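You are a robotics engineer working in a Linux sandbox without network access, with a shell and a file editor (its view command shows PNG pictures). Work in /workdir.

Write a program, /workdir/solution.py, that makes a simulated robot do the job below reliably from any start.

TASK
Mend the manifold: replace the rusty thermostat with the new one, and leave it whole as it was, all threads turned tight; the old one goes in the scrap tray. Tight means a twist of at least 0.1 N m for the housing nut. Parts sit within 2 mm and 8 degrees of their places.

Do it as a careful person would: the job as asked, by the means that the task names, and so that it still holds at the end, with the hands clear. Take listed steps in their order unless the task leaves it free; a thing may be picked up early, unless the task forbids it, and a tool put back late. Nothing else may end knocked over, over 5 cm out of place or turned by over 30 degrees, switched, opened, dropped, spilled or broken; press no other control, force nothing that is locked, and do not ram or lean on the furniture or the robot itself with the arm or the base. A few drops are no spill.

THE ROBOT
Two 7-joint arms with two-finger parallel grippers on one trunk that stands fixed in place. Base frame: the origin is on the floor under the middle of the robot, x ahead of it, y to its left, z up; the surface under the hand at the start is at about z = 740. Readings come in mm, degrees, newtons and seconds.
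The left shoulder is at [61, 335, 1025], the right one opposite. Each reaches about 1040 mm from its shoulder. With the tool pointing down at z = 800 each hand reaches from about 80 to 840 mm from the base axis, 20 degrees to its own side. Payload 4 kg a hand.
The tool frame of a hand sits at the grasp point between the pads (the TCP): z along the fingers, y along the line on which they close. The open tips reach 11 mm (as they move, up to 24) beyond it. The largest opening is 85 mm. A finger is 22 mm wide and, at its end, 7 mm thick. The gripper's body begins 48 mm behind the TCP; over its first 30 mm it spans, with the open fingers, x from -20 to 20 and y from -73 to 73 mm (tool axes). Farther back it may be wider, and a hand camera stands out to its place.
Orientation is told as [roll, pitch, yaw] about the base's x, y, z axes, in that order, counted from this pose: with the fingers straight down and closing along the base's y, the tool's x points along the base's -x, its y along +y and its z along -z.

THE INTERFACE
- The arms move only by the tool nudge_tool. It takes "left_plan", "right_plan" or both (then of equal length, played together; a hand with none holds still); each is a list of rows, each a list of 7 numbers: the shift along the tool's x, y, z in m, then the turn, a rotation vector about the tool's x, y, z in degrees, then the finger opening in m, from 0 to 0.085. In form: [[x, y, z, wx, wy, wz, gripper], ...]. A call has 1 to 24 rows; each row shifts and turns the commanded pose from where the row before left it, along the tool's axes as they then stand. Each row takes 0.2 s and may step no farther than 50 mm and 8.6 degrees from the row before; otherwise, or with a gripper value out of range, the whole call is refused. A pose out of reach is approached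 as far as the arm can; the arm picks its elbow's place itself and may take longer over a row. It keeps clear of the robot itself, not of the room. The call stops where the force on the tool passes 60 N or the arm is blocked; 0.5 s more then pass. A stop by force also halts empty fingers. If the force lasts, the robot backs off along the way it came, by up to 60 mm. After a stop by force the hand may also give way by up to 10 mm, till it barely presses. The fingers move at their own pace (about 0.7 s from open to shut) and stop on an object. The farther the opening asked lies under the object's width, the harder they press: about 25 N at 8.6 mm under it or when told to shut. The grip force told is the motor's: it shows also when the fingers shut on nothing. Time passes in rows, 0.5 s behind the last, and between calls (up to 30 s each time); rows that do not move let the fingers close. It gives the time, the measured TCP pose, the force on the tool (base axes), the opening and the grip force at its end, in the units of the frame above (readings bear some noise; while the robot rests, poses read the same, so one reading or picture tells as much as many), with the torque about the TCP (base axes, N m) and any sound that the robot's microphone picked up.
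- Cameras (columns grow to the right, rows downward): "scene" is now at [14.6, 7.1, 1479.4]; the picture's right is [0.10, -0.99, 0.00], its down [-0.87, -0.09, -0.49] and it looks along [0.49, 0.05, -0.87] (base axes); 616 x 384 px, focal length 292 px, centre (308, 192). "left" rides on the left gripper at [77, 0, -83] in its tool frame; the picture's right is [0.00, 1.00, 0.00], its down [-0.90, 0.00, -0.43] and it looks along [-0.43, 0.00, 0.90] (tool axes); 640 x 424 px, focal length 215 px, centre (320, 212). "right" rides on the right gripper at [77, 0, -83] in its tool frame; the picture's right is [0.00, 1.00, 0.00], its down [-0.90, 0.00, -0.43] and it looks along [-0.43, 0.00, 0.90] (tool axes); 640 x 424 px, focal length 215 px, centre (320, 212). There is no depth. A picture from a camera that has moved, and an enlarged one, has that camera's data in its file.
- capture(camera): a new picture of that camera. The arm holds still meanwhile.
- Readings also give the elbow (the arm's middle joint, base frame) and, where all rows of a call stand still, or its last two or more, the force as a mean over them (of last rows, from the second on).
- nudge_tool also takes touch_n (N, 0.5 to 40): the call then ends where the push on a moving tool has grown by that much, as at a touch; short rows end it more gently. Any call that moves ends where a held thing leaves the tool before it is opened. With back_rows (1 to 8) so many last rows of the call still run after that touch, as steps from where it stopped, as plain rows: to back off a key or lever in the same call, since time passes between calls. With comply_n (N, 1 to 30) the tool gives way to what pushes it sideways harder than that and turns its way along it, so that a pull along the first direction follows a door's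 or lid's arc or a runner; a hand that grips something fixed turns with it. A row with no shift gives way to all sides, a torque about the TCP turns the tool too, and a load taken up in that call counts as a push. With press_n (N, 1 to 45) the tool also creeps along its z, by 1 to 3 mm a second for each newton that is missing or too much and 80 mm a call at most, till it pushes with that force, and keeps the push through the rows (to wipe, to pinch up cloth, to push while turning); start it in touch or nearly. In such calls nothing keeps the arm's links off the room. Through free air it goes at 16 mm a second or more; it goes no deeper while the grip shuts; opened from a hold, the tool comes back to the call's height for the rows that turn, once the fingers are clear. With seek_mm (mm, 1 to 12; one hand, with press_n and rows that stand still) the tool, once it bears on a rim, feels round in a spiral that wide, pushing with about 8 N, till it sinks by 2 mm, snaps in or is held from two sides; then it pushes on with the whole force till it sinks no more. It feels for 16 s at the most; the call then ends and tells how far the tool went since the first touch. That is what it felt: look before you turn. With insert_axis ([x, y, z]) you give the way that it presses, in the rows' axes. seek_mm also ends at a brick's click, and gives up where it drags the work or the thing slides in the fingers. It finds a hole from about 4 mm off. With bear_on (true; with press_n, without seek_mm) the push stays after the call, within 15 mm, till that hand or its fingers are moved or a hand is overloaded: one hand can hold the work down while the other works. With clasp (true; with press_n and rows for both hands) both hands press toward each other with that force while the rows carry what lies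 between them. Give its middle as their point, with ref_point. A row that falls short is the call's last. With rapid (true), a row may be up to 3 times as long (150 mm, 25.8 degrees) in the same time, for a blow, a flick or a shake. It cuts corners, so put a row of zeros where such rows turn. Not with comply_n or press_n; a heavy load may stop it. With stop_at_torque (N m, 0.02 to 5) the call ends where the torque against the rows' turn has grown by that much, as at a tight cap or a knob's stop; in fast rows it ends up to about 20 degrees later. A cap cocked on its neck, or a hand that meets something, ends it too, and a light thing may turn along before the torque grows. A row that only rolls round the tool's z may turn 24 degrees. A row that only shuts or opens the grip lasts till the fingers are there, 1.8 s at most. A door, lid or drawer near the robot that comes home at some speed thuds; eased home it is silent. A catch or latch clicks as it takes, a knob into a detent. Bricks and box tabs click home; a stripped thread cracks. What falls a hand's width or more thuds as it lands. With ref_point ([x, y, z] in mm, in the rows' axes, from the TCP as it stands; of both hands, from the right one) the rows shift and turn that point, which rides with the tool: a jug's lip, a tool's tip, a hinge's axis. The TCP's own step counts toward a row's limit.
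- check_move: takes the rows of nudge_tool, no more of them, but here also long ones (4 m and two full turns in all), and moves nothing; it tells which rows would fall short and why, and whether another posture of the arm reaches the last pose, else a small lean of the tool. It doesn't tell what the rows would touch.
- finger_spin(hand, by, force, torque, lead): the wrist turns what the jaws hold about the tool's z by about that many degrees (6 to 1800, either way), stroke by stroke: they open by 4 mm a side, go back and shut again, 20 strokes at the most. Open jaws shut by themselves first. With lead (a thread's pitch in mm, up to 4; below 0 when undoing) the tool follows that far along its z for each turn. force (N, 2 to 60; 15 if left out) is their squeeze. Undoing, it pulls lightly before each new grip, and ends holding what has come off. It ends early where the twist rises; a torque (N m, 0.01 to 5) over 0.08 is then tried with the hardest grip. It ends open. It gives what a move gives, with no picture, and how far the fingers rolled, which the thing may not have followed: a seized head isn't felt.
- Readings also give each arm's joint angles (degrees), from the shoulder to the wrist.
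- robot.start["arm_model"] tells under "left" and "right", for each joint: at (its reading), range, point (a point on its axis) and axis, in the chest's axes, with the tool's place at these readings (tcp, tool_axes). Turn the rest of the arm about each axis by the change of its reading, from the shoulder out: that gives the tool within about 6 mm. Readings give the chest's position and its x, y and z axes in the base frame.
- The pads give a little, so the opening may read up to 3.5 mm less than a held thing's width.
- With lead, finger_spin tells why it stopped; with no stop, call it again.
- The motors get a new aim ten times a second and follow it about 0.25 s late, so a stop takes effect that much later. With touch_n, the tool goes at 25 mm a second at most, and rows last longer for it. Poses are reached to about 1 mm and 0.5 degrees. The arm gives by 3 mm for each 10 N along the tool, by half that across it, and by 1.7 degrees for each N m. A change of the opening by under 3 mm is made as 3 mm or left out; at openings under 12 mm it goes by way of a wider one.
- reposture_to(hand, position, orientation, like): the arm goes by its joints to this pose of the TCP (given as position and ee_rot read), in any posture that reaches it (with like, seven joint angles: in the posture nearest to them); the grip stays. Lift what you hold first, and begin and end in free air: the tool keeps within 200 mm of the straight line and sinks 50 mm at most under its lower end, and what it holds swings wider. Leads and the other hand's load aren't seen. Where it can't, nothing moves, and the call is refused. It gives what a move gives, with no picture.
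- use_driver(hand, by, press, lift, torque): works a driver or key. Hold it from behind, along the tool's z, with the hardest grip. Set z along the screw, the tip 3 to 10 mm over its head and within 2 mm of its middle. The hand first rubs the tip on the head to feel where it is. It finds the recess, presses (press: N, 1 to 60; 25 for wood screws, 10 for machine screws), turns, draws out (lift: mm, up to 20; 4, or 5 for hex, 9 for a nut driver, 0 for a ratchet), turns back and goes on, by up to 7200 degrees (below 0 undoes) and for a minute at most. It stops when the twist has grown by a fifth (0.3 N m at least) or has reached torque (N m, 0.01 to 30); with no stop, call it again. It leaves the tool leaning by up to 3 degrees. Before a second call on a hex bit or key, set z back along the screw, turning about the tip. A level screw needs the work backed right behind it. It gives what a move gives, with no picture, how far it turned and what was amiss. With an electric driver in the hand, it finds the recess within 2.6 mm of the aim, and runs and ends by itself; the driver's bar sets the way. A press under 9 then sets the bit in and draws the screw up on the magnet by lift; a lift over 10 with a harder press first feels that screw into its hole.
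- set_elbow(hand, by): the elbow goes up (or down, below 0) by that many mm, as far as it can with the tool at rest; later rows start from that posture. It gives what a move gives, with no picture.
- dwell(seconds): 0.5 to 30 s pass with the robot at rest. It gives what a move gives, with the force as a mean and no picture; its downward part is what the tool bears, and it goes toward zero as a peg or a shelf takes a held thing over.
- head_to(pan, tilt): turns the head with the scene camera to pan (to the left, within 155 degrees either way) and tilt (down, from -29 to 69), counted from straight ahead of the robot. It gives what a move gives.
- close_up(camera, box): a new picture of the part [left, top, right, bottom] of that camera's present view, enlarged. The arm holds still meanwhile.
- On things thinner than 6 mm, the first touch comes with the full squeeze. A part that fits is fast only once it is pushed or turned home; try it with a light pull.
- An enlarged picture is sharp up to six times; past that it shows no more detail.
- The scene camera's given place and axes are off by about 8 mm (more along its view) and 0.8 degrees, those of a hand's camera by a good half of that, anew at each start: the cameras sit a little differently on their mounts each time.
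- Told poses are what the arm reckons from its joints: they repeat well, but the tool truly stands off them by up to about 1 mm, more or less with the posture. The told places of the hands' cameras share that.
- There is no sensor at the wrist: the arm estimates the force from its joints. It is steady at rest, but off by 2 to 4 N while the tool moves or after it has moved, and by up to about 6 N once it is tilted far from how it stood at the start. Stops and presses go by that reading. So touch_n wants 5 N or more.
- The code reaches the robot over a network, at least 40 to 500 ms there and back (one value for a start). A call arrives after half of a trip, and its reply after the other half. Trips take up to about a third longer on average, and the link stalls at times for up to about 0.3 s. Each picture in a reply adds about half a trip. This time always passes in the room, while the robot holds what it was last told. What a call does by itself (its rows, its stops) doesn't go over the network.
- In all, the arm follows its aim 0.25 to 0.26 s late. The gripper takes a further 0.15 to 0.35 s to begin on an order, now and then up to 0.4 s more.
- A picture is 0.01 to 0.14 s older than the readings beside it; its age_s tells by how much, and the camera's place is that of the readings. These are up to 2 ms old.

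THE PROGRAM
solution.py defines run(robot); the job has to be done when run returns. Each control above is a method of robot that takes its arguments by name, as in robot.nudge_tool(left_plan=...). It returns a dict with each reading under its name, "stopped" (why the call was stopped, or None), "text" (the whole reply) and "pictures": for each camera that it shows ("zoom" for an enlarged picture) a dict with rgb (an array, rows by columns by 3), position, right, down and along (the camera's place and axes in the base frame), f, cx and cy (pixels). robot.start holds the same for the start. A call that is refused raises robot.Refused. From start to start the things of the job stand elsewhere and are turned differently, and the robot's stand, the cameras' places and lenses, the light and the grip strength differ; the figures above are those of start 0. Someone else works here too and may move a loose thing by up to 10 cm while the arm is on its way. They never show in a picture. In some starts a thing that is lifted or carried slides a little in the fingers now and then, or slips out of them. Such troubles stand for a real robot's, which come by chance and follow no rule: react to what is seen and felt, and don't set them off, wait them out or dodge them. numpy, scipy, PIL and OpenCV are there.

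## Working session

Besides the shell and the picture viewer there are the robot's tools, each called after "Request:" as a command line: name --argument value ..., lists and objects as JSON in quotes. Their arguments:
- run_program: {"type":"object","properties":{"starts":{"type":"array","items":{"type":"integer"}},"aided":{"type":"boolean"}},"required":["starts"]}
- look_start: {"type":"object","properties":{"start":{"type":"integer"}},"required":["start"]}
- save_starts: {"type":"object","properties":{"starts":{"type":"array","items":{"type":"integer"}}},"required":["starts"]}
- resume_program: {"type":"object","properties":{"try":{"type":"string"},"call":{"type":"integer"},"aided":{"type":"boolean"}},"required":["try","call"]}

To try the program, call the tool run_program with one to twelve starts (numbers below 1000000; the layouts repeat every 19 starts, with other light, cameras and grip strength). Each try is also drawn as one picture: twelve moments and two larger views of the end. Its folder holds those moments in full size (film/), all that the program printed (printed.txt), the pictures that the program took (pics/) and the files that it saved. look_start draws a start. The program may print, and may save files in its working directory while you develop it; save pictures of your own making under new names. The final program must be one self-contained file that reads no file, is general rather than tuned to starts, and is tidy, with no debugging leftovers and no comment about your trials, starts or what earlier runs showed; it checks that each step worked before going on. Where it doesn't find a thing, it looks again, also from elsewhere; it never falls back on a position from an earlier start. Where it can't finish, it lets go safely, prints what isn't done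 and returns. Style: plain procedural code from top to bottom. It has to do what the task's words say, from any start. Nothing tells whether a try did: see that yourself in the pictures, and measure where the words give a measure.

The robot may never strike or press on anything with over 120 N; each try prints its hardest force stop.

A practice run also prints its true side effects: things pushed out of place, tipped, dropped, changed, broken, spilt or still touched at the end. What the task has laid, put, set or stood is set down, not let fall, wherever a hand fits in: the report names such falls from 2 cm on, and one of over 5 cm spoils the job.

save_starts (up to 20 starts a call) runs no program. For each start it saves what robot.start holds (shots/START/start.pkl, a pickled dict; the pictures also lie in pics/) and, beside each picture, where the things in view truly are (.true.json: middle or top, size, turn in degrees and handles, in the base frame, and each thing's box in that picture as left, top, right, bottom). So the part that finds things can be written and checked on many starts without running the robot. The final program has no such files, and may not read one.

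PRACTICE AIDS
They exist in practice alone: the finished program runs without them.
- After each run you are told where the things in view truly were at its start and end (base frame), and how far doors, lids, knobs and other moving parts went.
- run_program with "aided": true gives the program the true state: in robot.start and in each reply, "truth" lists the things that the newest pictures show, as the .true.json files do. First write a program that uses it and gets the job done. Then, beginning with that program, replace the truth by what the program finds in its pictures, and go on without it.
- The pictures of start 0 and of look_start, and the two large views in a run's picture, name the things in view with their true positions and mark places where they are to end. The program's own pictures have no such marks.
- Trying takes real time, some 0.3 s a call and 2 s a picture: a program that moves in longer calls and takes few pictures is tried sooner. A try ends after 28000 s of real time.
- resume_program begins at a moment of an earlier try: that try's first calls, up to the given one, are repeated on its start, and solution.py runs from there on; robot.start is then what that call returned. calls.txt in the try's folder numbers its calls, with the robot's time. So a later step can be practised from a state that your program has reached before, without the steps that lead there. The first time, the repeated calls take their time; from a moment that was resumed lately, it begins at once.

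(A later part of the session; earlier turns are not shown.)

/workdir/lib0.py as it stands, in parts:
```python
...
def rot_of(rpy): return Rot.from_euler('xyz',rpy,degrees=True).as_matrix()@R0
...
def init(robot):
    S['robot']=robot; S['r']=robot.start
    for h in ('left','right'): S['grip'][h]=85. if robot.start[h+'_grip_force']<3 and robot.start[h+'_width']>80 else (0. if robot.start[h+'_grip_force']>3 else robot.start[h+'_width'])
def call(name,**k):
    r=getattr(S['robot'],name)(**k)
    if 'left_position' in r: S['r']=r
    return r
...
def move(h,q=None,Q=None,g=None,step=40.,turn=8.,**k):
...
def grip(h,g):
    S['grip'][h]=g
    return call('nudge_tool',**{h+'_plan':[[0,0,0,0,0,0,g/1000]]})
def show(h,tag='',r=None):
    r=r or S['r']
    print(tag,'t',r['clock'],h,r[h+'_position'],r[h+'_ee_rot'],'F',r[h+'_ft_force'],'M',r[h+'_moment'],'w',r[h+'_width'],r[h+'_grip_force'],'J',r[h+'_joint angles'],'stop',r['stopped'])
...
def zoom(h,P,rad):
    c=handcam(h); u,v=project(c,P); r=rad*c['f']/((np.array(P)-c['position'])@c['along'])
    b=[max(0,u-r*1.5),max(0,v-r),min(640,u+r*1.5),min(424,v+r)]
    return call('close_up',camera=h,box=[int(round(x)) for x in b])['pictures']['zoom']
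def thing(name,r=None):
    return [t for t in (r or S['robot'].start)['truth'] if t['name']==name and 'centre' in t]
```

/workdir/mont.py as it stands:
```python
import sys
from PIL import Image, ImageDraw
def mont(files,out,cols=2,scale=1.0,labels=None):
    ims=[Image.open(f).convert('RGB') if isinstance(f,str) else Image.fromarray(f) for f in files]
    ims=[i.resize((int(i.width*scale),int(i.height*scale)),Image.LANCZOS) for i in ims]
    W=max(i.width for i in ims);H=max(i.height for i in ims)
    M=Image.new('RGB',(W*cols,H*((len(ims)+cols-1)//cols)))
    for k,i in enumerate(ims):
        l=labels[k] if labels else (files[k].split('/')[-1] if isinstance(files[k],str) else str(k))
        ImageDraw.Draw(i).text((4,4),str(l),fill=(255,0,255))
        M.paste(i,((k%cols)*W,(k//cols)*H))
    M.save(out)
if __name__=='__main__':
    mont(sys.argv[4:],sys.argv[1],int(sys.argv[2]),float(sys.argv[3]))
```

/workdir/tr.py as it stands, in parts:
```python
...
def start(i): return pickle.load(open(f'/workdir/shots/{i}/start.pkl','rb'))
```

View /workdir/tmp/b.png

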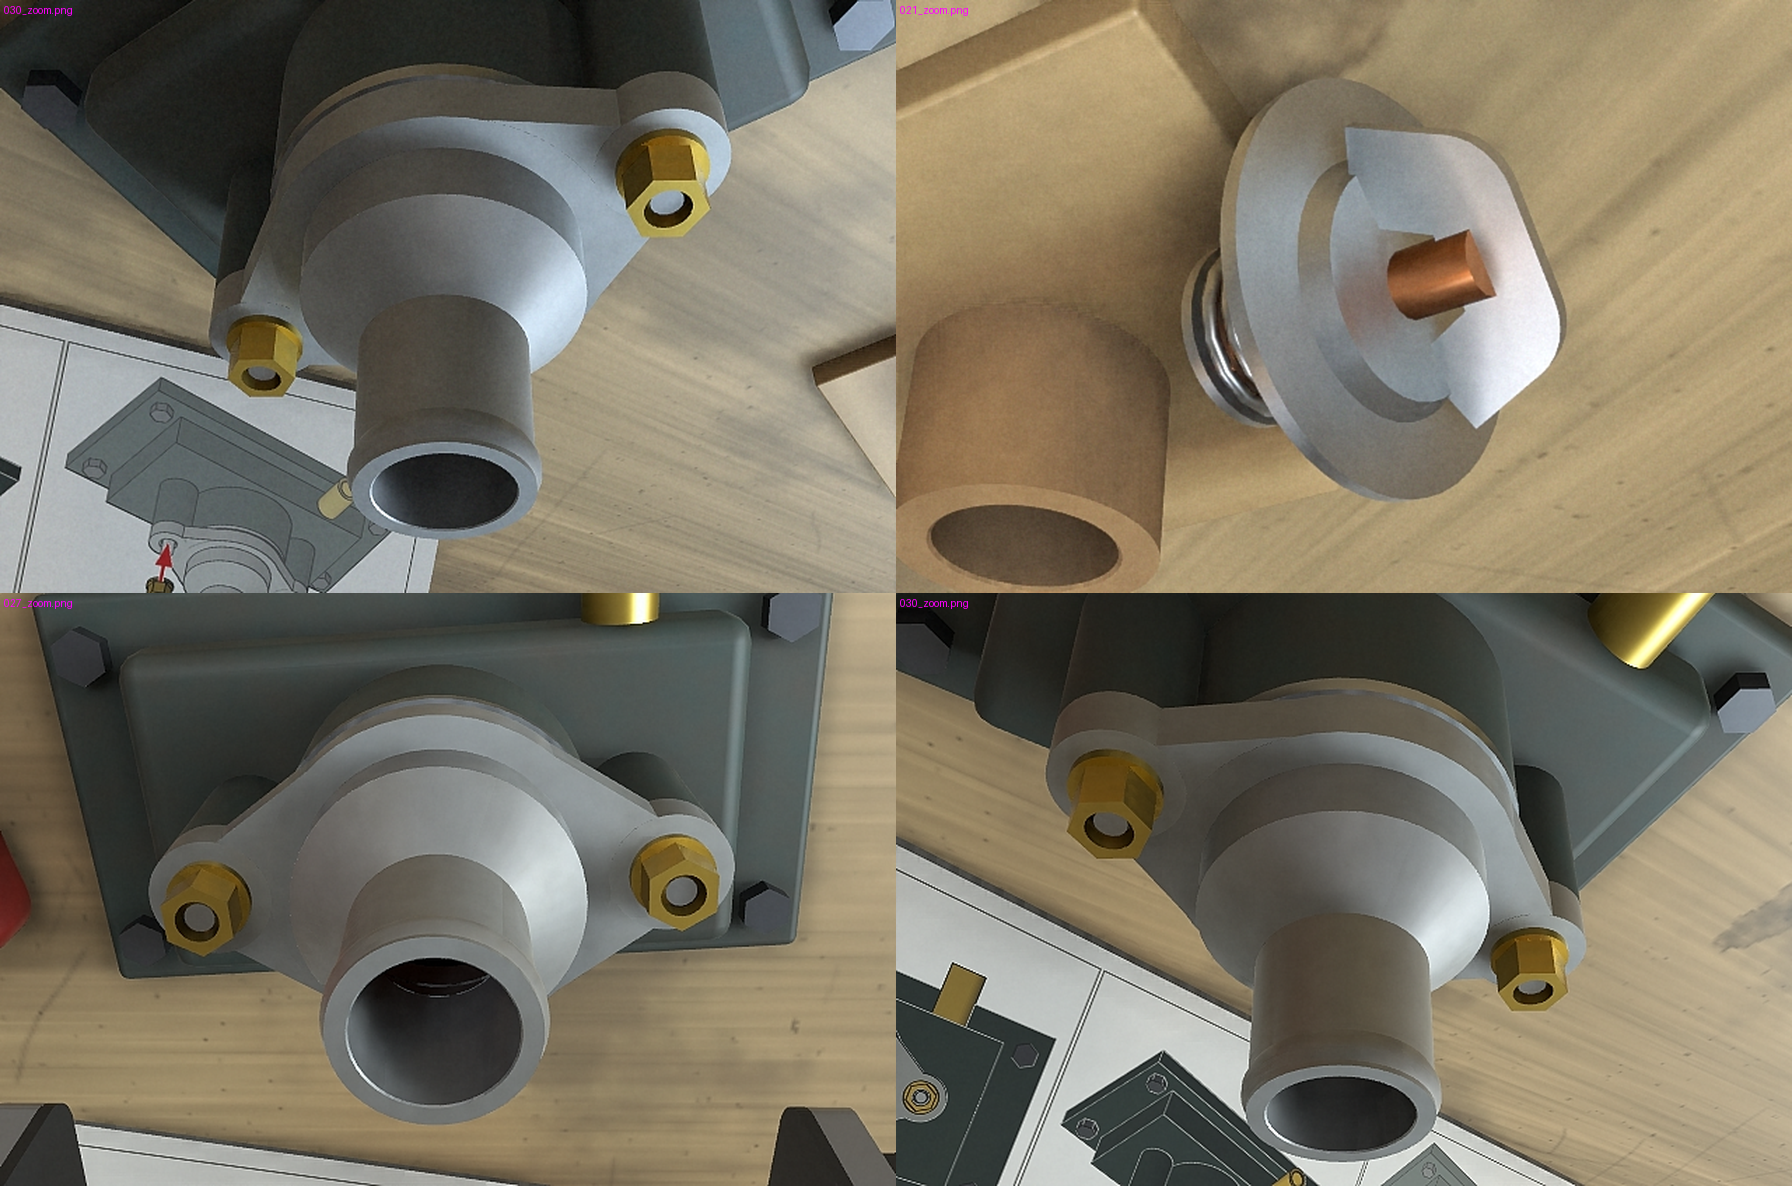

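```bash
cd /workdir; cat > exp.py <<'E'
def run(robot):
    init(robot)
    H=thing('thermostat housing')[0]; yaw=H['yaw']; H=np.array(H['centre'])
    N=[np.array(t['centre']) for t in thing('housing nut')]
    h='right'
    R=rot_of([0,0,0])
    move(h,[340,-150,900],R)
    for g in (85,54,34,20,13,0):
        grip(h,g)
        move(h,[340,-150,775],R)
        r=move(h,[340,-150,740],R,step=3,touch_n=6); show(h,'touch %d'%g)
        r=call('dwell',seconds=0.5); show(h,' dwell')
        move(h,[340,-150,780],R)
    move(h,[340,-150,950],R,g=26)
    R=rot_of([0,0,yaw])
    n=N[1]
    move(h,n+[0,0,120],R); show(h)
    move(h,n+[0,0,45],R); show(h)
    zoom(h,n,30)
    r=move(h,n+[0,0,22],R,step=3,touch_n=8); show(h)
    zoom(h,n,30)
    print(r['text'])
    r=call('finger_spin',hand=h,by=-360,force=30,lead=-1.25); print(r['text'])
    print(thing('housing nut',r))
    zoom(h,n,30)
    call('capture',camera=h)
E
cat lib0.py exp.py > solution.py
```

```text
(no output)
```

Request:
run_program --starts '[10]' --aided true

```text
start 10: the program ran to its end; ended at 93 s after 40 calls; force stops 0; side effects: outlet nut is still touched; picture: runs/006_start10/film.png
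truly, at the start (base frame, mm): water manifold middle [443.0, -26.0, 785.0], turned -27.0 degrees; thermostat middle [408.0, 225.0, 773.0], turned 36.0 degrees; thermostat housing middle [447.0, -19.0, 845.0], turned -27.0 degrees; housing nut middle [405.0, 2.0, 827.0], turned -27.0 degrees; housing nut middle [489.0, -40.0, 827.0], turned -27.0 degrees; rusty thermostat middle [447.0, -19.0, 805.0], turned -27.0 degrees; scrap tray top [423.0, -366.0, 744.0], turned -75.0 degrees; thermostat leaflet middle [708.0, -118.0, 873.0], turned -80.0 degrees; spare part board middle [457.0, 239.0, 760.0], turned -110.0 degrees; scrap tray middle [423.0, -366.0, 754.0], turned -75.0 degrees
truly, at the end (base frame, mm): water manifold middle [443.0, -26.0, 785.0], turned -27.0 degrees; thermostat middle [408.0, 225.0, 773.0], turned 36.0 degrees; thermostat housing middle [447.0, -20.0, 845.0], turned -27.0 degrees; housing nut middle [405.0, 2.0, 827.0], turned -27.0 degrees; housing nut middle [489.0, -40.0, 828.0], turned 67.0 degrees; rusty thermostat middle [447.0, -19.0, 805.0], turned -27.0 degrees; scrap tray top [423.0, -366.0, 744.0], turned -75.0 degrees; thermostat leaflet middle [708.0, -118.0, 873.0], turned -80.0 degrees; spare part board middle [457.0, 239.0, 760.0], turned -110.0 degrees; scrap tray middle [423.0, -366.0, 754.0], turned -75.0 degrees
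 -150.3, 764.0] [0.3, -0.1, 0.0] F [-0.7, 0.4, 2.0] M [-0.07, -0.11, 0.16] w 0.0 26.0 J [15.6, 36.8, -22.8, 127.6, 38.1, 21.8, 109.9] stop None
 t 50.3 right [490.1, -39.1, 946.4] [-0.1, 0.0, -27.1] F [0.8, -1.2, 0.3] M [0.03, -0.2, -0.05] w 26.0 0.0 J [15.3, 37.3, -33.0, 78.8, 20.6, 70.0, 102.9] stop None
 t 51.5 right [488.4, -40.1, 872.2] [0.0, 0.0, -27.0] F [-0.3, 1.2, 2.4] M [-0.31, -0.16, -0.04] w 26.0 0.0 J [16.5, 41.6, -30.0, 85.7, 22.8, 58.9, 100.8] stop None
 t 54.5 right [489.0, -40.7, 848.6] [0.0, 0.0, -27.1] F [0.8, 0.3, 2.9] M [-0.12, 0.15, 0.11] w 26.0 0.0 J [16.8, 43.4, -29.3, 87.1, 24.0, 55.8, 99.9] stop None
clock: 54.5
left_position: [447.5, 104.9, 1127.5]
left_ee_rot: [0.0, 0.1, 0.1]
left_ft_force: [-0.1, -1.3, 0.8]
left_moment: [0.14, 0.05, -0.07]
left_width: 85.2
left_grip_force: 0.1
left_joint angles: [14.6, 20.4, -24.2, 68.2, 8.2, 93.0, 142.9]
left_elbow: [201.1, 299.0, 1420.0]
right_position: [489.0, -40.7, 848.6]
right_ee_rot: [0.0, 0.0, -27.1]
right_ft_force: [0.8, 0.3, 2.9]
right_moment: [-0.12, 0.15, 0.11]
right_width: 26.0
right_grip_force: 0.0
right_joint angles: [16.8, 43.4, -29.3, 87.1, 24.0, 55.8, 99.9]
right_elbow: [336.1, -253.0, 1333.0]
right joints allow a turn about the tool's z of: [340.0, -100.0]
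chest position: [-0.1, -0.0, 1024.8]
chest axes: [[1.0, 0.0, 0.0], [0.0, 1.0, 0.0], [0.0, 0.0, 1.0]]
head pan, tilt: [-15.1, 60.3]
clock: 91.8
left_position: [447.5, 104.9, 1127.5]
left_ee_rot: [0.0, 0.1, 0.1]
left_ft_force: [0.2, -0.2, 0.9]
left_mean force: [0.17, -0.2, 0.89]
left_moment: [0.08, -0.05, -0.02]
left_width: 85.2
left_grip_force: 0.1
left_joint angles: [14.6, 20.4, -24.3, 68.2, 8.2, 93.0, 142.9]
left_elbow: [201.1, 299.0, 1420.0]
right_position: [500.6, -26.0, 855.9]
right_ee_rot: [1.1, 0.6, 68.5]
right_ft_force: [-1.1, 0.2, 1.1]
right_mean force: [-0.95, 0.65, 0.71]
right_moment: [-0.01, -0.43, 0.03]
right_width: 0.0
right_grip_force: 27.9
right_joint angles: [3.2, 60.3, -67.3, 80.5, 54.6, 76.1, 175.7]
right_elbow: [423.0, -319.0, 1238.1]
chest position: [-0.1, -0.0, 1024.8]
chest axes: [[1.0, 0.0, 0.0], [0.0, 1.0, 0.0], [0.0, 0.0, 1.0]]
head pan, tilt: [-15.1, 60.3]
fingers rolled: -121.0
strokes: 4
stopped: the grip shut on nothing
[{'name': 'housing nut', 'centre': [405.0, 2.0, 827.0], 'size': [17.0, 17.0, 11.0], 'yaw': -27.0, 'tilt': 0, 'foot_top_z': [822.0, 833.0]}, {'name': 'housing nut', 'centre': [489.0, -40.0, 828.0], 'size': [17.0, 17.0, 11.0], 'yaw': 67.0, 'tilt': 0, 'foot_top_z': [822.0, 833.0]}]
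```

```bash
cd /workdir; head -14 runs/006_start10/printed.txt; tail -12 runs/006_start10/calls.txt; python3 mont.py tmp/b.png 2 1.2 runs/006_start10/pics/0[1-9]*.png
```

```text
touch 85 t 8.0 right [340.3, -149.5, 750.9] [0.0, 0.2, 0.0] F [0.4, -0.1, 1.9] M [-0.02, 0.14, 0.13] w 85.2 0.7 J [18.2, 38.6, -19.4, 127.4, 37.5, 19.6, 110.5] stop stopped in row 11 (right hand): the force on the tool changed by as much as was asked; the commanded pose now lies on the row's line, as far along as the tool got
 dwell t 9.4 right [340.5, -149.6, 750.9] [0.0, 0.2, 0.0] F [0.8, -0.1, 1.6] M [-0.01, 0.15, 0.13] w 85.2 0.7 J [18.2, 38.6, -19.4, 127.4, 37.5, 19.7, 110.6] stop None
touch 54 t 15.4 right [339.8, -149.9, 760.3] [0.0, 0.2, 0.0] F [-0.7, 1.2, 3.4] M [-0.35, -0.2, 0.06] w 54.5 0.0 J [16.7, 37.3, -21.5, 127.3, 36.8, 21.5, 111.1] stop stopped in row 7 (right hand): the force on the tool changed by as much as was asked; the commanded pose now lies on the row's line, as far along as the tool got
 dwell t 16.8 right [340.0, -150.0, 760.3] [0.0, 0.2, 0.0] F [-0.5, 1.2, 2.8] M [-0.35, -0.19, 0.06] w 54.5 0.0 J [16.6, 37.3, -21.5, 127.3, 36.8, 21.5, 111.1] stop None
touch 34 t 22.6 right [339.8, -150.0, 763.2] [0.0, 0.2, 0.0] F [-1.3, 1.0, 2.4] M [-0.22, -0.28, 0.1] w 34.4 0.1 J [16.0, 37.0, -22.4, 127.2, 36.8, 22.2, 111.1] stop stopped in row 6 (right hand): the force on the tool changed by as much as was asked; the commanded pose now lies on the row's line, as far along as the tool got
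 dwell t 24.0 right [340.0, -149.9, 763.2] [0.0, 0.2, 0.0] F [-0.8, 1.1, 1.8] M [-0.24, -0.28, 0.09] w 34.4 0.1 J [16.0, 37.0, -22.4, 127.1, 36.8, 22.2, 111.1] stop None
touch 20 t 29.7 right [340.5, -150.3, 764.2] [0.3, 0.0, 0.0] F [0.1, 1.5, 3.7] M [-0.33, -0.21, -0.19] w 20.4 0.0 J [15.6, 36.8, -22.6, 127.3, 37.2, 22.0, 110.9] stop stopped in row 6 (right hand): the force on the tool changed by as much as was asked; the commanded pose now lies on the row's line, as far along as the tool got
 dwell t 31.1 right [340.5, -150.4, 764.2] [0.3, 0.0, 0.0] F [-0.2, 1.4, 3.1] M [-0.32, -0.21, -0.2] w 20.4 0.0 J [15.6, 36.8, -22.6, 127.4, 37.2, 22.0, 110.9] stop None
touch 13 t 36.9 right [340.3, -149.9, 764.2] [0.3, 0.0, 0.0] F [0.4, 1.5, 3.7] M [-0.28, -0.05, 0.11] w 13.2 0.0 J [15.5, 36.8, -22.8, 127.4, 37.5, 22.1, 110.5] stop stopped in row 6 (right hand): the force on the tool changed by as much as was asked; the commanded pose now lies on the row's line, as far along as the tool got
 dwell t 38.2 right [340.3, -149.9, 764.2] [0.3, 0.0, 0.0] F [0.2, 1.5, 3.1] M [-0.27, -0.05, 0.11] w 13.2 0.0 J [15.5, 36.8, -22.8, 127.4, 37.6, 22.1, 110.5] stop None
touch 0 t 44.0 right [339.7, -150.2, 764.0] [0.3, -0.1, 0.0] F [-0.6, 0.3, 2.6] M [-0.06, -0.11, 0.15] w 0.0 26.2 J [15.6, 36.8, -22.8, 127.6, 38.0, 21.9, 109.9] stop stopped in row 6 (right hand): the force on the tool changed by as much as was asked; the commanded pose now lies on the row's line, as far along as the tool got
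 dwell t 45.4 right [339.8, -150.3, 764.0] [0.3, -0.1, 0.0] F [-0.7, 0.4, 2.0] M [-0.07, -0.11, 0.16] w 0.0 26.0 J [15.6, 36.8, -22.8, 127.6, 38.1, 21.8, 109.9] stop None
 t 50.3 right [490.1, -39.1, 946.4] [-0.1, 0.0, -27.1] F [0.8, -1.2, 0.3] M [0.03, -0.2, -0.05] w 26.0 0.0 J [15.3, 37.3, -33.0, 78.8, 20.6, 70.0, 102.9] stop None
 t 51.5 right [488.4, -40.1, 872.2] [0.0, 0.0, -27.0] F [-0.3, 1.2, 2.4] M [-0.31, -0.16, -0.04] w 26.0 0.0 J [16.5, 41.6, -30.0, 85.7, 22.8, 58.9, 100.8] stop None
29 44.0 s nudge_tool
30 45.4 s dwell
31 46.4 s nudge_tool
32 48.3 s nudge_tool
33 50.3 s nudge_tool
34 51.5 s nudge_tool
35 51.9 s close_up
36 54.5 s nudge_tool
37 55.0 s close_up
38 91.8 s finger_spin
39 92.2 s close_up
40 92.7 s capture
```

View /workdir/tmp/b.png

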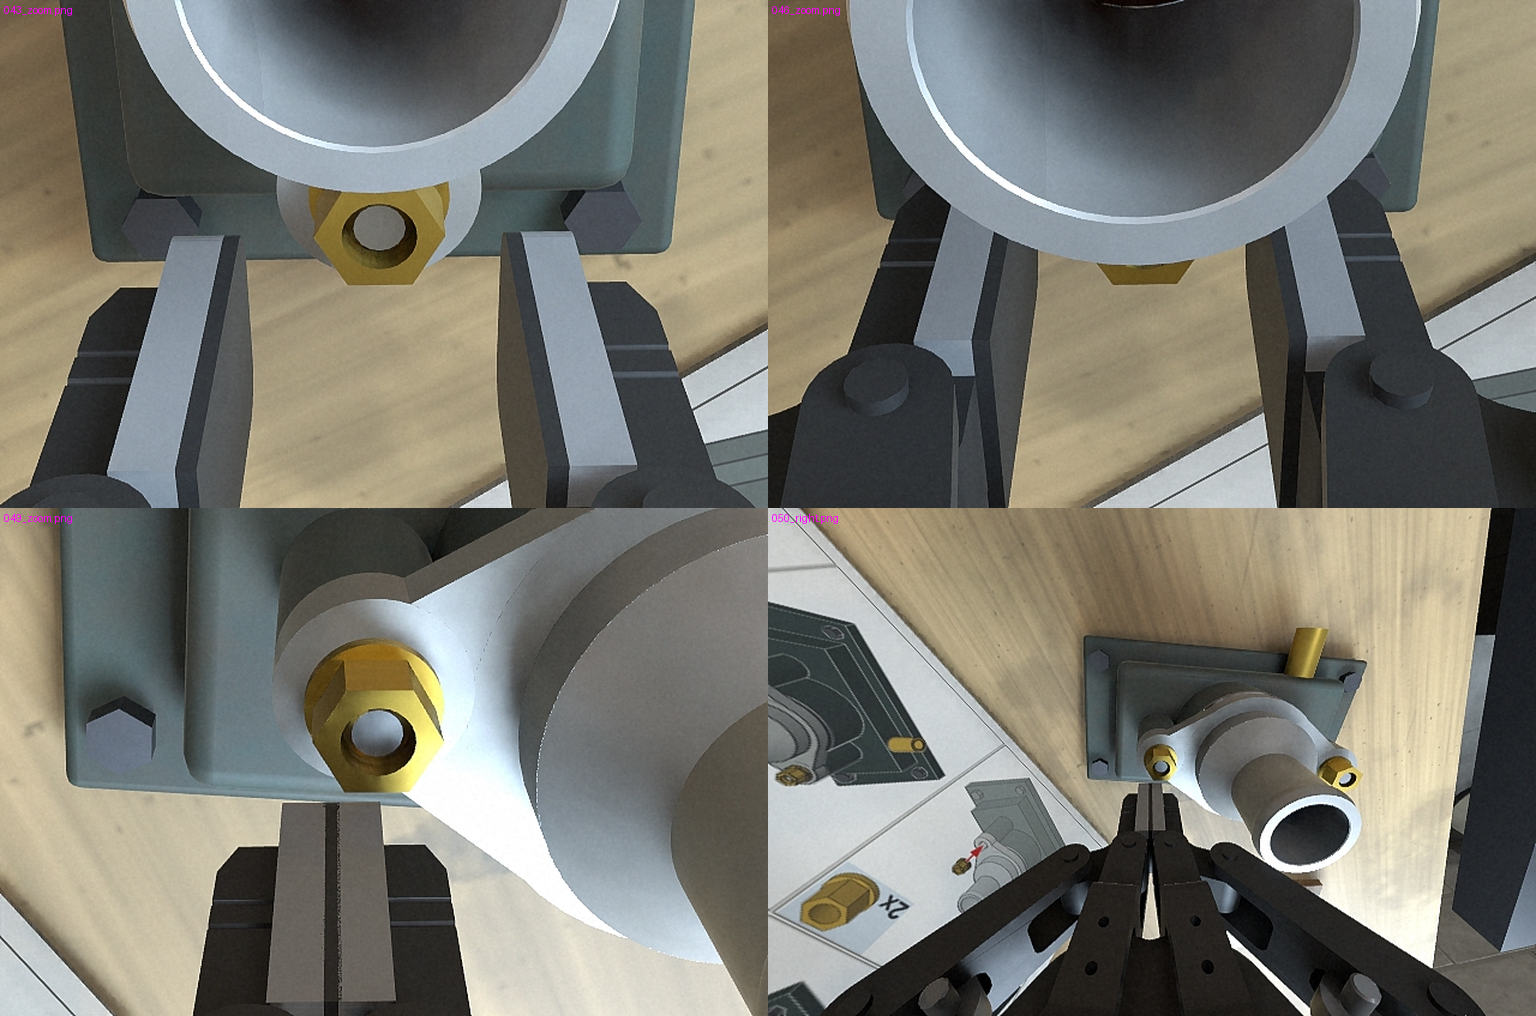

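View /workdir/runs/006_start10/film.png

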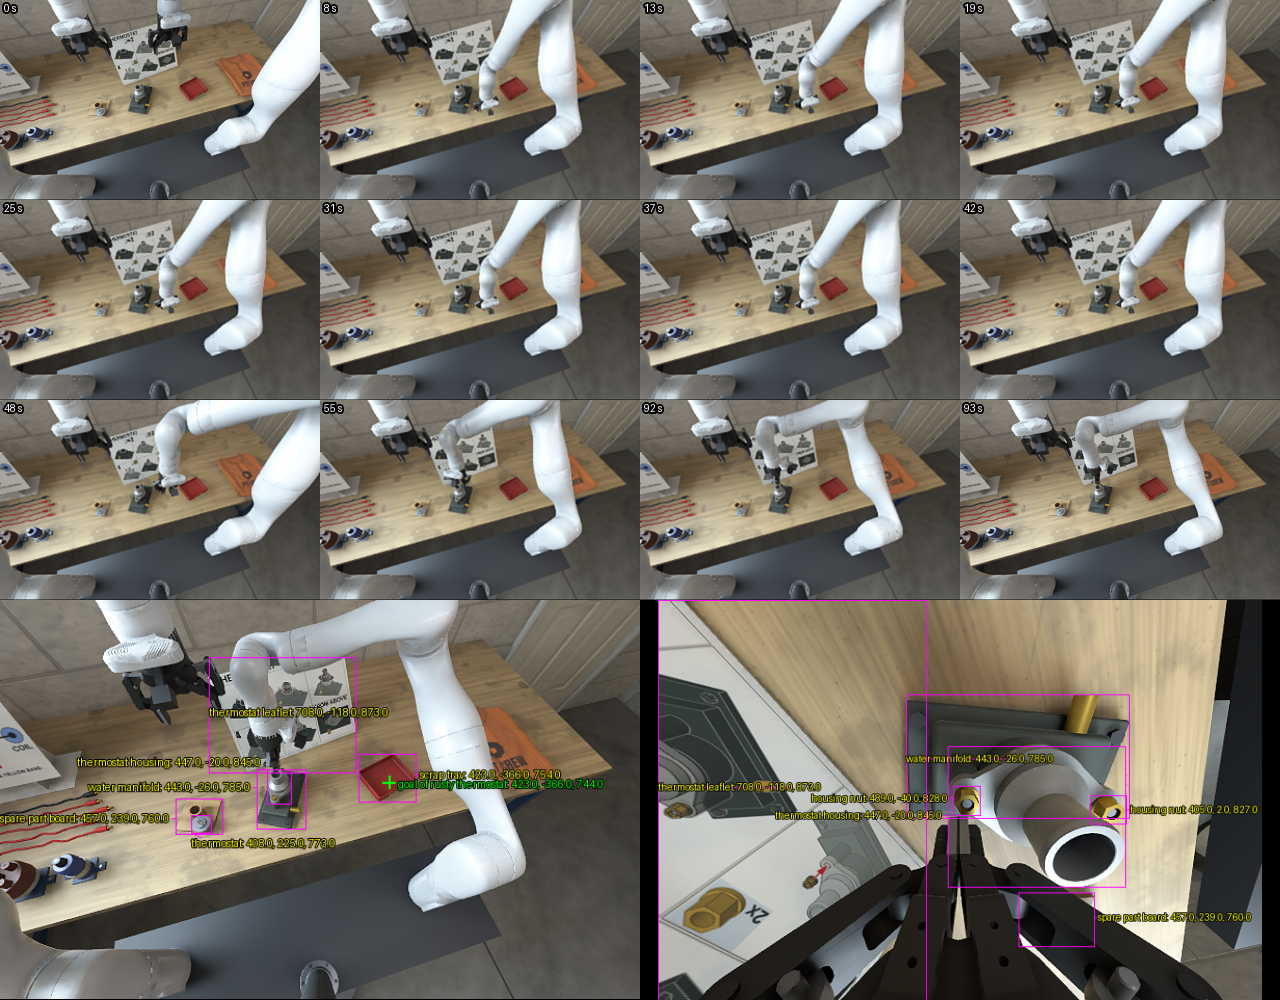

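```bash
cd /workdir; cat > lib0.py <<'E'
import numpy as np, math
from scipy.spatial.transform import Rotation as Rot
np.set_printoptions(precision=2,suppress=True,linewidth=200)
R0=np.diag([-1.,1.,-1.])
S={'grip':{'left':85.,'right':85.},'cmd':{}}
def rot_of(rpy): return Rot.from_euler('xyz',rpy,degrees=True).as_matrix()@R0
def rpy_of(R): return Rot.from_matrix(R@R0).as_euler('xyz',degrees=True)
def init(robot):
    S['robot']=robot; S['r']=robot.start
    for h in ('left','right'):
        S['grip'][h]=85. if robot.start[h+'_grip_force']<3 and robot.start[h+'_width']>80 else (0. if robot.start[h+'_grip_force']>3 else robot.start[h+'_width'])
        S['cmd'][h]=pose(h)
def call(name,**k):
    r=getattr(S['robot'],name)(**k)
    if 'left_position' in r: S['r']=r
    return r
def pose(h):
    r=S['r']; return np.array(r[h+'_position'],float),rot_of(r[h+'_ee_rot'])
def rows_to(p,R,q,Q,g,step=40.,turn=8.):
    rv=Rot.from_matrix(R.T@Q).as_rotvec()
    ang=np.degrees(np.linalg.norm(rv))
    n=max(1,math.ceil(np.linalg.norm(q-p)/step),math.ceil(ang/turn))
    rows=[]
    for i in range(n):
        Ri=R@Rot.from_rotvec(rv*i/n).as_matrix()
        rows.append([*map(float,Ri.T@(q-p)/n/1000),*map(float,np.degrees(rv)/n),g/1000])
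    return rows
def play(h,rows,**k):
    for i in range(0,len(rows),24):
        r=call('nudge_tool',**{h+'_plan':rows[i:i+24]},**k)
        p,R=S['cmd'][h]
        for w in rows[i:i+24]:
            p=p+R@np.array(w[:3])*1000; R=R@Rot.from_rotvec(w[3:6],degrees=True).as_matrix()
        S['cmd'][h]=(p,R); S['grip'][h]=rows[i:i+24][-1][6]*1000
        if r['stopped'] or 'press_n' in k or 'comply_n' in k:
            S['cmd'][h]=pose(h)
        if r['stopped']: break
    return r
def move(h,q=None,Q=None,g=None,step=40.,turn=8.,**k):
    p,R=S['cmd'][h]
    q=p if q is None else np.array(q,float); Q=R if Q is None else Q
    if g is not None: S['grip'][h]=g
    return play(h,rows_to(p,R,q,Q,S['grip'][h],step,turn),**k)
def grip(h,g):
    return play(h,[[0,0,0,0,0,0,g/1000]])
def show(h,tag='',r=None):
    r=r or S['r']; p,R=pose(h); c,C=S['cmd'][h]
    print(tag,'t',r['clock'],h[0],r[h+'_position'],r[h+'_ee_rot'],'err',p-c,np.degrees(Rot.from_matrix(R@C.T).as_rotvec()),'F',r[h+'_ft_force'],'M',r[h+'_moment'],'w',r[h+'_width'],r[h+'_grip_force'],'stop',r['stopped'],[(k,v) for k,v in r.items() if 'sound' in k or 'hear' in k])
def project(c,P):
    d=np.asarray(P,float)-c['position']; z=d@c['along']
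    return np.stack([c['cx']+c['f']*(d@c['right'])/z,c['cy']+c['f']*(d@c['down'])/z],-1)
def handcam(h):
    p,R=pose(h)
    return dict(position=p+R@[77,0,-83],right=R@[0,1,0],down=R@[-.902,0,-.431],along=R@[-.431,0,.902],f=S['robot'].start['pictures'][h]['f'] if h in S['robot'].start.get('pictures',{}) else 215,cx=320,cy=212)
def zoom(h,P,rad):
    c=handcam(h); u,v=project(c,P); r=rad*c['f']/((np.array(P)-c['position'])@c['along'])
    b=[max(0,u-r*1.5),max(0,v-r),min(640,u+r*1.5),min(424,v+r)]
    return call('close_up',camera=h,box=[int(round(x)) for x in b])['pictures']['zoom']
def thing(name,r=None):
    return [t for t in (r or S['robot'].start)['truth'] if t['name']==name and 'centre' in t]
def tell(name): return [(t['centre'],t['yaw'],t['tilt']) for t in thing(name,S['r'])]
E
cat > exp.py <<'E'
def run(robot):
    init(robot)
    H=thing('thermostat housing')[0]; yaw=H['yaw']; H=np.array(H['centre'])
    N=[np.array(t['centre']) for t in thing('housing nut')]
    h='right'
    n=N[0]
    R=rot_of([0,0,yaw])
    move(h,n+[0,0,120],R,g=24); show(h)
    call('dwell',seconds=1); show(h)
    grip(h,24); show(h)
    move(h,n+[0,0,45],R); show(h)
    call('dwell',seconds=1); show(h)
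    for d in (0.3,0.3,0.3,-0.3,-0.3,-0.3):
        move(h,S['cmd'][h][0]+[d,0,0]); show(h,'small')
    zoom(h,n,30)
    r=move(h,n+[0,0,22.5],rot_of([0,0,yaw]),step=5); show(h)
    zoom(h,n,30)
    r=move(h,None,rot_of([0,0,yaw-30])); show(h)
    r=move(h,None,rot_of([0,0,yaw+30])); show(h)
    r=move(h,None,rot_of([0,0,yaw])); show(h)
    grip(h,0); show(h,'shut')
    zoom(h,n,30)
    play(h,[[0,0,0,0,0,-5,0]]*6); show(h,'turn'); print(tell('housing nut'))
    for k in range(14):
        play(h,[[0,0,0,0,0,0,.021]]+[[0,0,0,0,0,20,.021]]*3+[[0,0,0,0,0,0,0]]); show(h,'regrip')
        play(h,[[0,0,0,0,0,-20,0]]*3); show(h,'turn'); print(tell('housing nut'))
    zoom(h,n,30)
E
cat lib0.py exp.py > solution.py
```

```text
(no output)
```

Request:
run_program --starts '[10]' --aided true

```text
start 10: the program ran to its end; ended at 97 s after 49 calls; force stops 0; side effects: outlet nut is still touched; picture: runs/007_start10/film.png
truly, at the start (base frame, mm): water manifold middle [443.0, -26.0, 785.0], turned -27.0 degrees; thermostat middle [408.0, 225.0, 773.0], turned 36.0 degrees; thermostat housing middle [447.0, -19.0, 845.0], turned -27.0 degrees; housing nut middle [405.0, 2.0, 827.0], turned -27.0 degrees; housing nut middle [489.0, -40.0, 827.0], turned -27.0 degrees; rusty thermostat middle [447.0, -19.0, 805.0], turned -27.0 degrees; scrap tray top [423.0, -366.0, 744.0], turned -75.0 degrees; thermostat leaflet middle [708.0, -118.0, 873.0], turned -80.0 degrees; spare part board middle [457.0, 239.0, 760.0], turned -110.0 degrees; scrap tray middle [423.0, -366.0, 754.0], turned -75.0 degrees
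truly, at the end (base frame, mm): water manifold middle [443.0, -26.0, 785.0], turned -27.0 degrees; thermostat middle [408.0, 225.0, 773.0], turned 36.0 degrees; thermostat housing middle [447.0, -19.0, 845.0], turned -27.0 degrees; housing nut middle [405.0, 2.0, 830.0], turned 121.0 degrees; housing nut middle [489.0, -40.0, 827.0], turned -27.0 degrees; rusty thermostat middle [447.0, -19.0, 805.0], turned -27.0 degrees; scrap tray top [423.0, -366.0, 744.0], turned -75.0 degrees; spare part board middle [457.0, 239.0, 760.0], turned -110.0 degrees; thermostat leaflet middle [708.0, -118.0, 873.0], turned -80.0 degrees; scrap tray middle [423.0, -366.0, 754.0], turned -75.0 degrees
, 2.6, 850.1] [0.1, 0.0, 2.9] err [0.1 0.6 0.6] [ 0.1   0.01 -0.1 ] F [0.0, 0.9, 0.8] M [-0.1, -0.28, -0.07] w 14.8 34.8 stop None []
[([405.0, 2.0, 829.0], 121.0, 0), ([489.0, -40.0, 827.0], -27.0, 0)]
regrip t 71.1 r [404.6, 3.0, 850.2] [0.0, 0.1, -57.1] err [-0.4  1.   0.7] [ 0.08  0.05 -0.1 ] F [-0.9, 1.1, 2.6] M [-0.14, -0.08, -0.14] w 14.8 34.0 stop None []
turn t 72.7 r [404.2, 2.3, 850.5] [0.2, 0.0, 3.0] err [-0.8  0.3  1. ] [0.2  0.01 0.  ] F [-0.7, 0.0, 4.0] M [-0.19, -0.09, -0.02] w 14.8 34.8 stop None []
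[([405.0, 2.0, 829.0], -179.0, 0), ([489.0, -40.0, 827.0], -27.0, 0)]
regrip t 75.9 r [405.0, 2.3, 850.7] [0.0, 0.3, -57.1] err [0.  0.3 1.2] [ 0.25  0.16 -0.1 ] F [0.3, 1.1, 2.1] M [-0.2, -0.14, -0.08] w 14.8 35.1 stop None []
turn t 77.4 r [405.0, 2.5, 850.9] [0.1, 0.0, 3.3] err [0.  0.5 1.4] [0.1  0.01 0.3 ] F [-0.1, 0.4, 5.2] M [-0.27, -0.23, 0.04] w 14.8 34.8 stop None []
[([405.0, 2.0, 830.0], -118.0, 0), ([489.0, -40.0, 827.0], -27.0, 0)]
regrip t 80.6 r [405.0, 2.2, 849.9] [0.1, 0.2, -57.3] err [0.  0.2 0.4] [ 0.22  0.02 -0.3 ] F [1.1, 1.8, 0.9] M [-0.19, -0.2, -0.07] w 14.8 34.7 stop None []
turn t 82.1 r [405.0, 2.4, 850.2] [0.2, 0.2, 3.0] err [0.  0.4 0.7] [ 0.19  0.21 -0.  ] F [-0.8, 1.7, 1.1] M [-0.23, -0.22, 0.01] w 14.8 34.7 stop None []
[([405.0, 2.0, 830.0], -59.0, 0), ([489.0, -40.0, 827.0], -27.0, 0)]
regrip t 85.3 r [405.0, 2.2, 850.3] [0.1, 0.3, -57.0] err [0.  0.2 0.8] [ 0.31  0.08 -0.  ] F [0.4, 1.2, 1.8] M [-0.26, 0.02, -0.11] w 14.8 34.6 stop None []
turn t 86.9 r [405.0, 2.4, 850.5] [0.1, 0.0, 3.1] err [0.  0.4 1. ] [0.1  0.01 0.1 ] F [-0.4, 1.2, 2.8] M [-0.3, -0.26, 0.05] w 14.8 35.0 stop None []
[([405.0, 2.0, 830.0], 1.0, 0), ([489.0, -40.0, 827.0], -27.0, 0)]
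regrip t 90.3 r [404.6, 2.8, 850.2] [0.0, 0.3, -56.8] err [-0.4  0.8  0.7] [0.25 0.16 0.2 ] F [0.1, 1.9, 2.1] M [-0.24, -0.02, -0.11] w 14.8 34.6 stop None []
turn t 91.8 r [404.1, 2.2, 850.4] [0.1, -0.1, 3.2] err [-0.9  0.2  0.9] [ 0.11 -0.09  0.2 ] F [-2.0, 0.9, 4.2] M [-0.19, 0.07, -0.14] w 14.8 35.0 stop None []
[([405.0, 2.0, 830.0], 61.0, 0), ([489.0, -40.0, 827.0], -27.0, 0)]
regrip t 94.8 r [404.6, 2.6, 850.2] [0.0, 0.1, -56.8] err [-0.4  0.6  0.7] [0.08 0.05 0.2 ] F [-0.8, 0.3, 2.3] M [-0.08, -0.27, 0.02] w 14.8 34.6 stop None []
turn t 96.3 r [404.4, 2.2, 850.5] [0.1, 0.0, 3.0] err [-0.6  0.2  1. ] [0.1  0.01 0.  ] F [-0.9, 1.0, 4.3] M [-0.26, -0.07, -0.03] w 14.8 34.6 stop None []
[([405.0, 2.0, 830.0], 121.0, 0), ([489.0, -40.0, 827.0], -27.0, 0)]
```

```bash
cd /workdir; d=$(ls -d runs/* | tail -1); cat $d/printed.txt | head -40; python3 mont.py tmp/b.png 2 1 $d/pics/*zoom.png
```

```text
 t 2.7 r [404.7, 1.9, 947.8] [0.0, 0.3, -27.0] err [-0.3 -0.1  0.8] [ 0.14  0.27 -0.  ] F [-0.6, 1.3, 2.0] M [-0.32, -0.26, -0.1] w 24.4 0.1 stop None []
 t 4.6 r [404.8, 2.0, 947.8] [0.0, 0.3, -27.0] err [-0.2 -0.   0.8] [ 0.14  0.27 -0.  ] F [-0.5, 1.3, 2.0] M [-0.31, -0.24, -0.1] w 24.4 0.1 stop None []
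 t 6.5 r [404.7, 2.0, 947.8] [0.0, 0.3, -27.0] err [-0.3 -0.   0.8] [ 0.14  0.27 -0.  ] F [-0.5, 1.4, 2.0] M [-0.32, -0.24, -0.1] w 24.4 0.1 stop None []
 t 7.8 r [404.7, 2.3, 872.6] [-0.1, 0.3, -27.0] err [-0.3  0.3  0.6] [0.05 0.31 0.  ] F [-0.9, 0.6, 2.6] M [-0.1, -0.18, 0.0] w 24.4 0.1 stop None []
 t 9.7 r [404.9, 2.1, 872.3] [0.0, 0.3, -27.0] err [-0.1  0.1  0.3] [ 0.14  0.27 -0.  ] F [-1.0, 0.7, 2.7] M [-0.08, -0.19, -0.02] w 24.4 0.0 stop None []
small t 10.8 r [404.9, 2.1, 872.2] [0.0, 0.3, -27.0] err [-0.4  0.1  0.2] [ 0.14  0.27 -0.  ] F [-1.0, 0.7, 2.7] M [-0.07, -0.19, -0.01] w 24.4 0.0 stop None []
small t 11.9 r [404.9, 2.1, 872.2] [0.0, 0.3, -27.0] err [-0.7  0.1  0.2] [ 0.14  0.27 -0.  ] F [-1.0, 0.7, 2.6] M [-0.08, -0.18, -0.02] w 24.4 0.0 stop None []
small t 12.9 r [406.0, 1.9, 872.2] [0.0, 0.3, -27.0] err [ 0.1 -0.1  0.2] [ 0.14  0.27 -0.  ] F [-1.4, 1.3, 1.7] M [-0.22, -0.25, -0.04] w 24.4 0.0 stop None []
small t 14.1 r [405.9, 2.0, 872.2] [0.0, 0.3, -27.0] err [0.3 0.  0.2] [ 0.14  0.27 -0.  ] F [-1.4, 1.3, 1.7] M [-0.21, -0.25, -0.04] w 24.4 0.0 stop None []
small t 15.2 r [405.1, 2.3, 872.3] [0.0, 0.3, -27.0] err [-0.2  0.3  0.3] [ 0.14  0.27 -0.  ] F [-0.9, 1.4, 1.6] M [-0.27, -0.28, -0.03] w 24.4 0.1 stop None []
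small t 16.2 r [405.2, 2.2, 872.3] [0.0, 0.3, -27.0] err [0.2 0.2 0.3] [ 0.14  0.27 -0.  ] F [-1.0, 1.5, 1.7] M [-0.28, -0.3, -0.03] w 24.4 0.1 stop None []
 t 18.7 r [404.7, 2.6, 849.8] [0.0, 0.3, -27.0] err [-0.3  0.6  0.3] [ 0.14  0.27 -0.  ] F [-0.1, 1.5, 2.2] M [-0.36, -0.17, 0.0] w 24.4 0.0 stop None []
 t 21.1 r [404.3, 2.1, 849.9] [0.1, 0.1, -57.2] err [-0.7  0.1  0.4] [ 0.14 -0.03 -0.2 ] F [-0.6, 2.1, 2.0] M [-0.37, -0.13, -0.13] w 24.4 0.0 stop None []
 t 23.5 r [404.9, 1.6, 849.9] [0.0, 0.0, 3.1] err [-0.1 -0.4  0.4] [ 0.  -0.   0.1] F [-0.5, 1.4, 1.4] M [-0.31, -0.19, -0.11] w 24.4 0.0 stop None []
 t 25.3 r [405.2, 1.9, 850.0] [-0.1, 0.0, -26.9] err [ 0.2 -0.1  0.5] [-0.09  0.05  0.1 ] F [0.1, 0.5, 0.0] M [-0.07, -0.17, 0.04] w 24.4 0.0 stop None []
shut t 26.8 r [405.1, 2.5, 850.0] [-0.1, 0.0, -26.8] err [0.1 0.5 0.5] [-0.09  0.05  0.2 ] F [1.1, 2.2, -0.1] M [-0.09, -0.18, 0.01] w 14.8 35.1 stop None []
turn t 29.4 r [405.1, 2.7, 850.1] [-0.2, -0.1, 2.8] err [0.1 0.7 0.6] [-0.19 -0.11 -0.2 ] F [-0.3, 0.9, 3.1] M [-0.23, -0.21, 0.1] w 14.8 34.5 stop None []
[([405.0, 2.0, 828.0], 3.0, 0), ([489.0, -40.0, 827.0], -27.0, 0)]
regrip t 32.8 r [405.1, 2.5, 849.8] [-0.2, 0.1, -56.9] err [0.1 0.5 0.3] [-0.03  0.22  0.1 ] F [0.2, 2.3, 1.7] M [-0.28, -0.09, 0.14] w 14.8 34.7 stop None []
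turn t 34.3 r [404.9, 2.6, 850.0] [0.0, -0.1, 3.0] err [-0.1  0.6  0.5] [ 0.01 -0.1   0.  ] F [-1.7, 1.4, 1.3] M [-0.37, -0.41, -0.05] w 14.8 35.1 stop None []
[([405.0, 2.0, 828.0], 63.0, 0), ([489.0, -40.0, 827.0], -27.0, 0)]
regrip t 37.2 r [405.0, 2.3, 849.9] [0.2, 0.1, -56.9] err [0.  0.3 0.4] [ 0.19 -0.11  0.1 ] F [0.7, 2.2, 1.2] M [-0.08, -0.06, -0.1] w 14.8 34.9 stop None []
turn t 38.8 r [405.0, 2.6, 850.1] [0.1, -0.2, 3.2] err [0.  0.6 0.6] [ 0.11 -0.19  0.2 ] F [0.6, 0.4, 0.3] M [-0.36, -0.18, 0.01] w 14.8 35.0 stop None []
[([405.0, 2.0, 828.0], 123.0, 0), ([489.0, -40.0, 827.0], -27.0, 0)]
regrip t 42.2 r [405.0, 2.3, 849.6] [0.2, 0.1, -57.0] err [0.  0.3 0.1] [ 0.19 -0.11 -0.  ] F [0.8, 0.5, 2.3] M [-0.24, 0.1, -0.08] w 14.8 34.1 stop None []
turn t 43.7 r [405.1, 2.6, 849.8] [0.1, 0.0, 3.0] err [0.1 0.6 0.3] [0.1  0.01 0.  ] F [-0.5, 2.9, 1.7] M [-0.57, -0.2, -0.01] w 14.8 34.3 stop None []
[([405.0, 2.0, 828.0], -177.0, 0), ([489.0, -40.0, 827.0], -27.0, 0)]
regrip t 46.9 r [404.9, 2.5, 849.9] [0.2, 0.1, -56.8] err [-0.1  0.5  0.4] [ 0.19 -0.11  0.2 ] F [-0.3, 0.7, 0.9] M [-0.25, 0.05, 0.02] w 14.8 34.8 stop None []
turn t 48.5 r [405.0, 2.6, 850.1] [0.1, 0.2, 3.1] err [0.  0.6 0.6] [0.09 0.21 0.1 ] F [-1.0, 0.5, 2.1] M [-0.1, -0.17, 0.11] w 14.8 34.9 stop None []
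[([405.0, 2.0, 828.0], -117.0, 0), ([489.0, -40.0, 827.0], -27.0, 0)]
regrip t 51.9 r [404.9, 2.5, 849.8] [0.2, 0.3, -57.0] err [-0.1  0.5  0.3] [ 0.36 -0.   -0.  ] F [1.0, 2.6, 1.1] M [-0.31, -0.18, 0.07] w 14.8 34.7 stop None []
turn t 53.5 r [404.8, 2.6, 850.1] [0.0, 0.0, 3.1] err [-0.2  0.6  0.6] [-0.   0.   0.1] F [1.1, 1.5, 1.8] M [-0.19, 0.23, -0.1] w 14.8 34.7 stop None []
[([405.0, 2.0, 829.0], -58.0, 0), ([489.0, -40.0, 827.0], -27.0, 0)]
regrip t 56.9 r [405.0, 2.3, 850.1] [0.2, 0.1, -56.8] err [0.  0.3 0.6] [ 0.19 -0.11  0.2 ] F [1.5, 2.1, 2.2] M [-0.18, -0.04, -0.2] w 14.8 34.8 stop None []
turn t 58.4 r [405.0, 2.6, 850.3] [0.1, -0.1, 2.9] err [0.  0.6 0.8] [ 0.11 -0.09 -0.1 ] F [0.4, 1.5, 2.1] M [-0.28, -0.11, 0.0] w 14.8 34.5 stop None []
[([405.0, 2.0, 829.0], 2.0, 0), ([489.0, -40.0, 827.0], -27.0, 0)]
regrip t 61.7 r [404.9, 2.4, 850.1] [0.2, 0.1, -57.0] err [-0.1  0.4  0.6] [ 0.19 -0.11 -0.  ] F [2.0, 2.4, 0.2] M [-0.28, -0.12, -0.07] w 14.8 34.7 stop None []
turn t 63.3 r [405.0, 2.6, 850.4] [0.1, 0.0, 3.2] err [0.  0.6 0.9] [0.1  0.01 0.2 ] F [-0.4, 0.7, 0.5] M [-0.24, -0.21, -0.17] w 14.8 35.0 stop None []
[([405.0, 2.0, 829.0], 62.0, 0), ([489.0, -40.0, 827.0], -27.0, 0)]
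regrip t 66.4 r [405.1, 2.3, 849.9] [0.0, 0.3, -57.0] err [0.1 0.3 0.4] [ 0.25  0.16 -0.  ] F [0.2, 2.1, 0.1] M [-0.42, -0.12, -0.14] w 14.8 34.9 stop None []
```

```bash
cd /workdir; cat > exp.py <<'E'
def run(robot):
    init(robot)
    h='right'
    S['cmd'][h]=(np.array([405,2,849.5]),rot_of([0,0,3]))
    move(h,[405,2,852.0]); show(h)
    pull=2.0
    move(h,[405,2,852.0+pull]); show(h)
    for k in range(36):
        play(h,[[0,0,0,0,0,0,.021]]+[[0,0,pull/3000,0,0,20,.021]]*3+[[0,0,0,0,0,0,0]]+[[0,0,-(pull+1.25/6)/3000,0,0,-20,0]]*3); show(h,'turn%d'%k); print(tell('housing nut'))
        if pose(h)[0][2]-S['cmd'][h][0][2]>-0.3:
            r=move(h,S['cmd'][h][0]+[0,0,3]); show(h,'test')
            if pose(h)[0][2]-S['cmd'][h][0][2]>-1.2: break
            r=move(h,S['cmd'][h][0]+[0,0,-3])
    move(h,S['cmd'][h][0]+[0,0,15],rot_of([0,0,-27])); show(h)
    zoom(h,np.array([405,2,835]),30)
    print(tell('housing nut'))
E
cat lib0.py exp.py > solution.py
```

```text
(no output)
```

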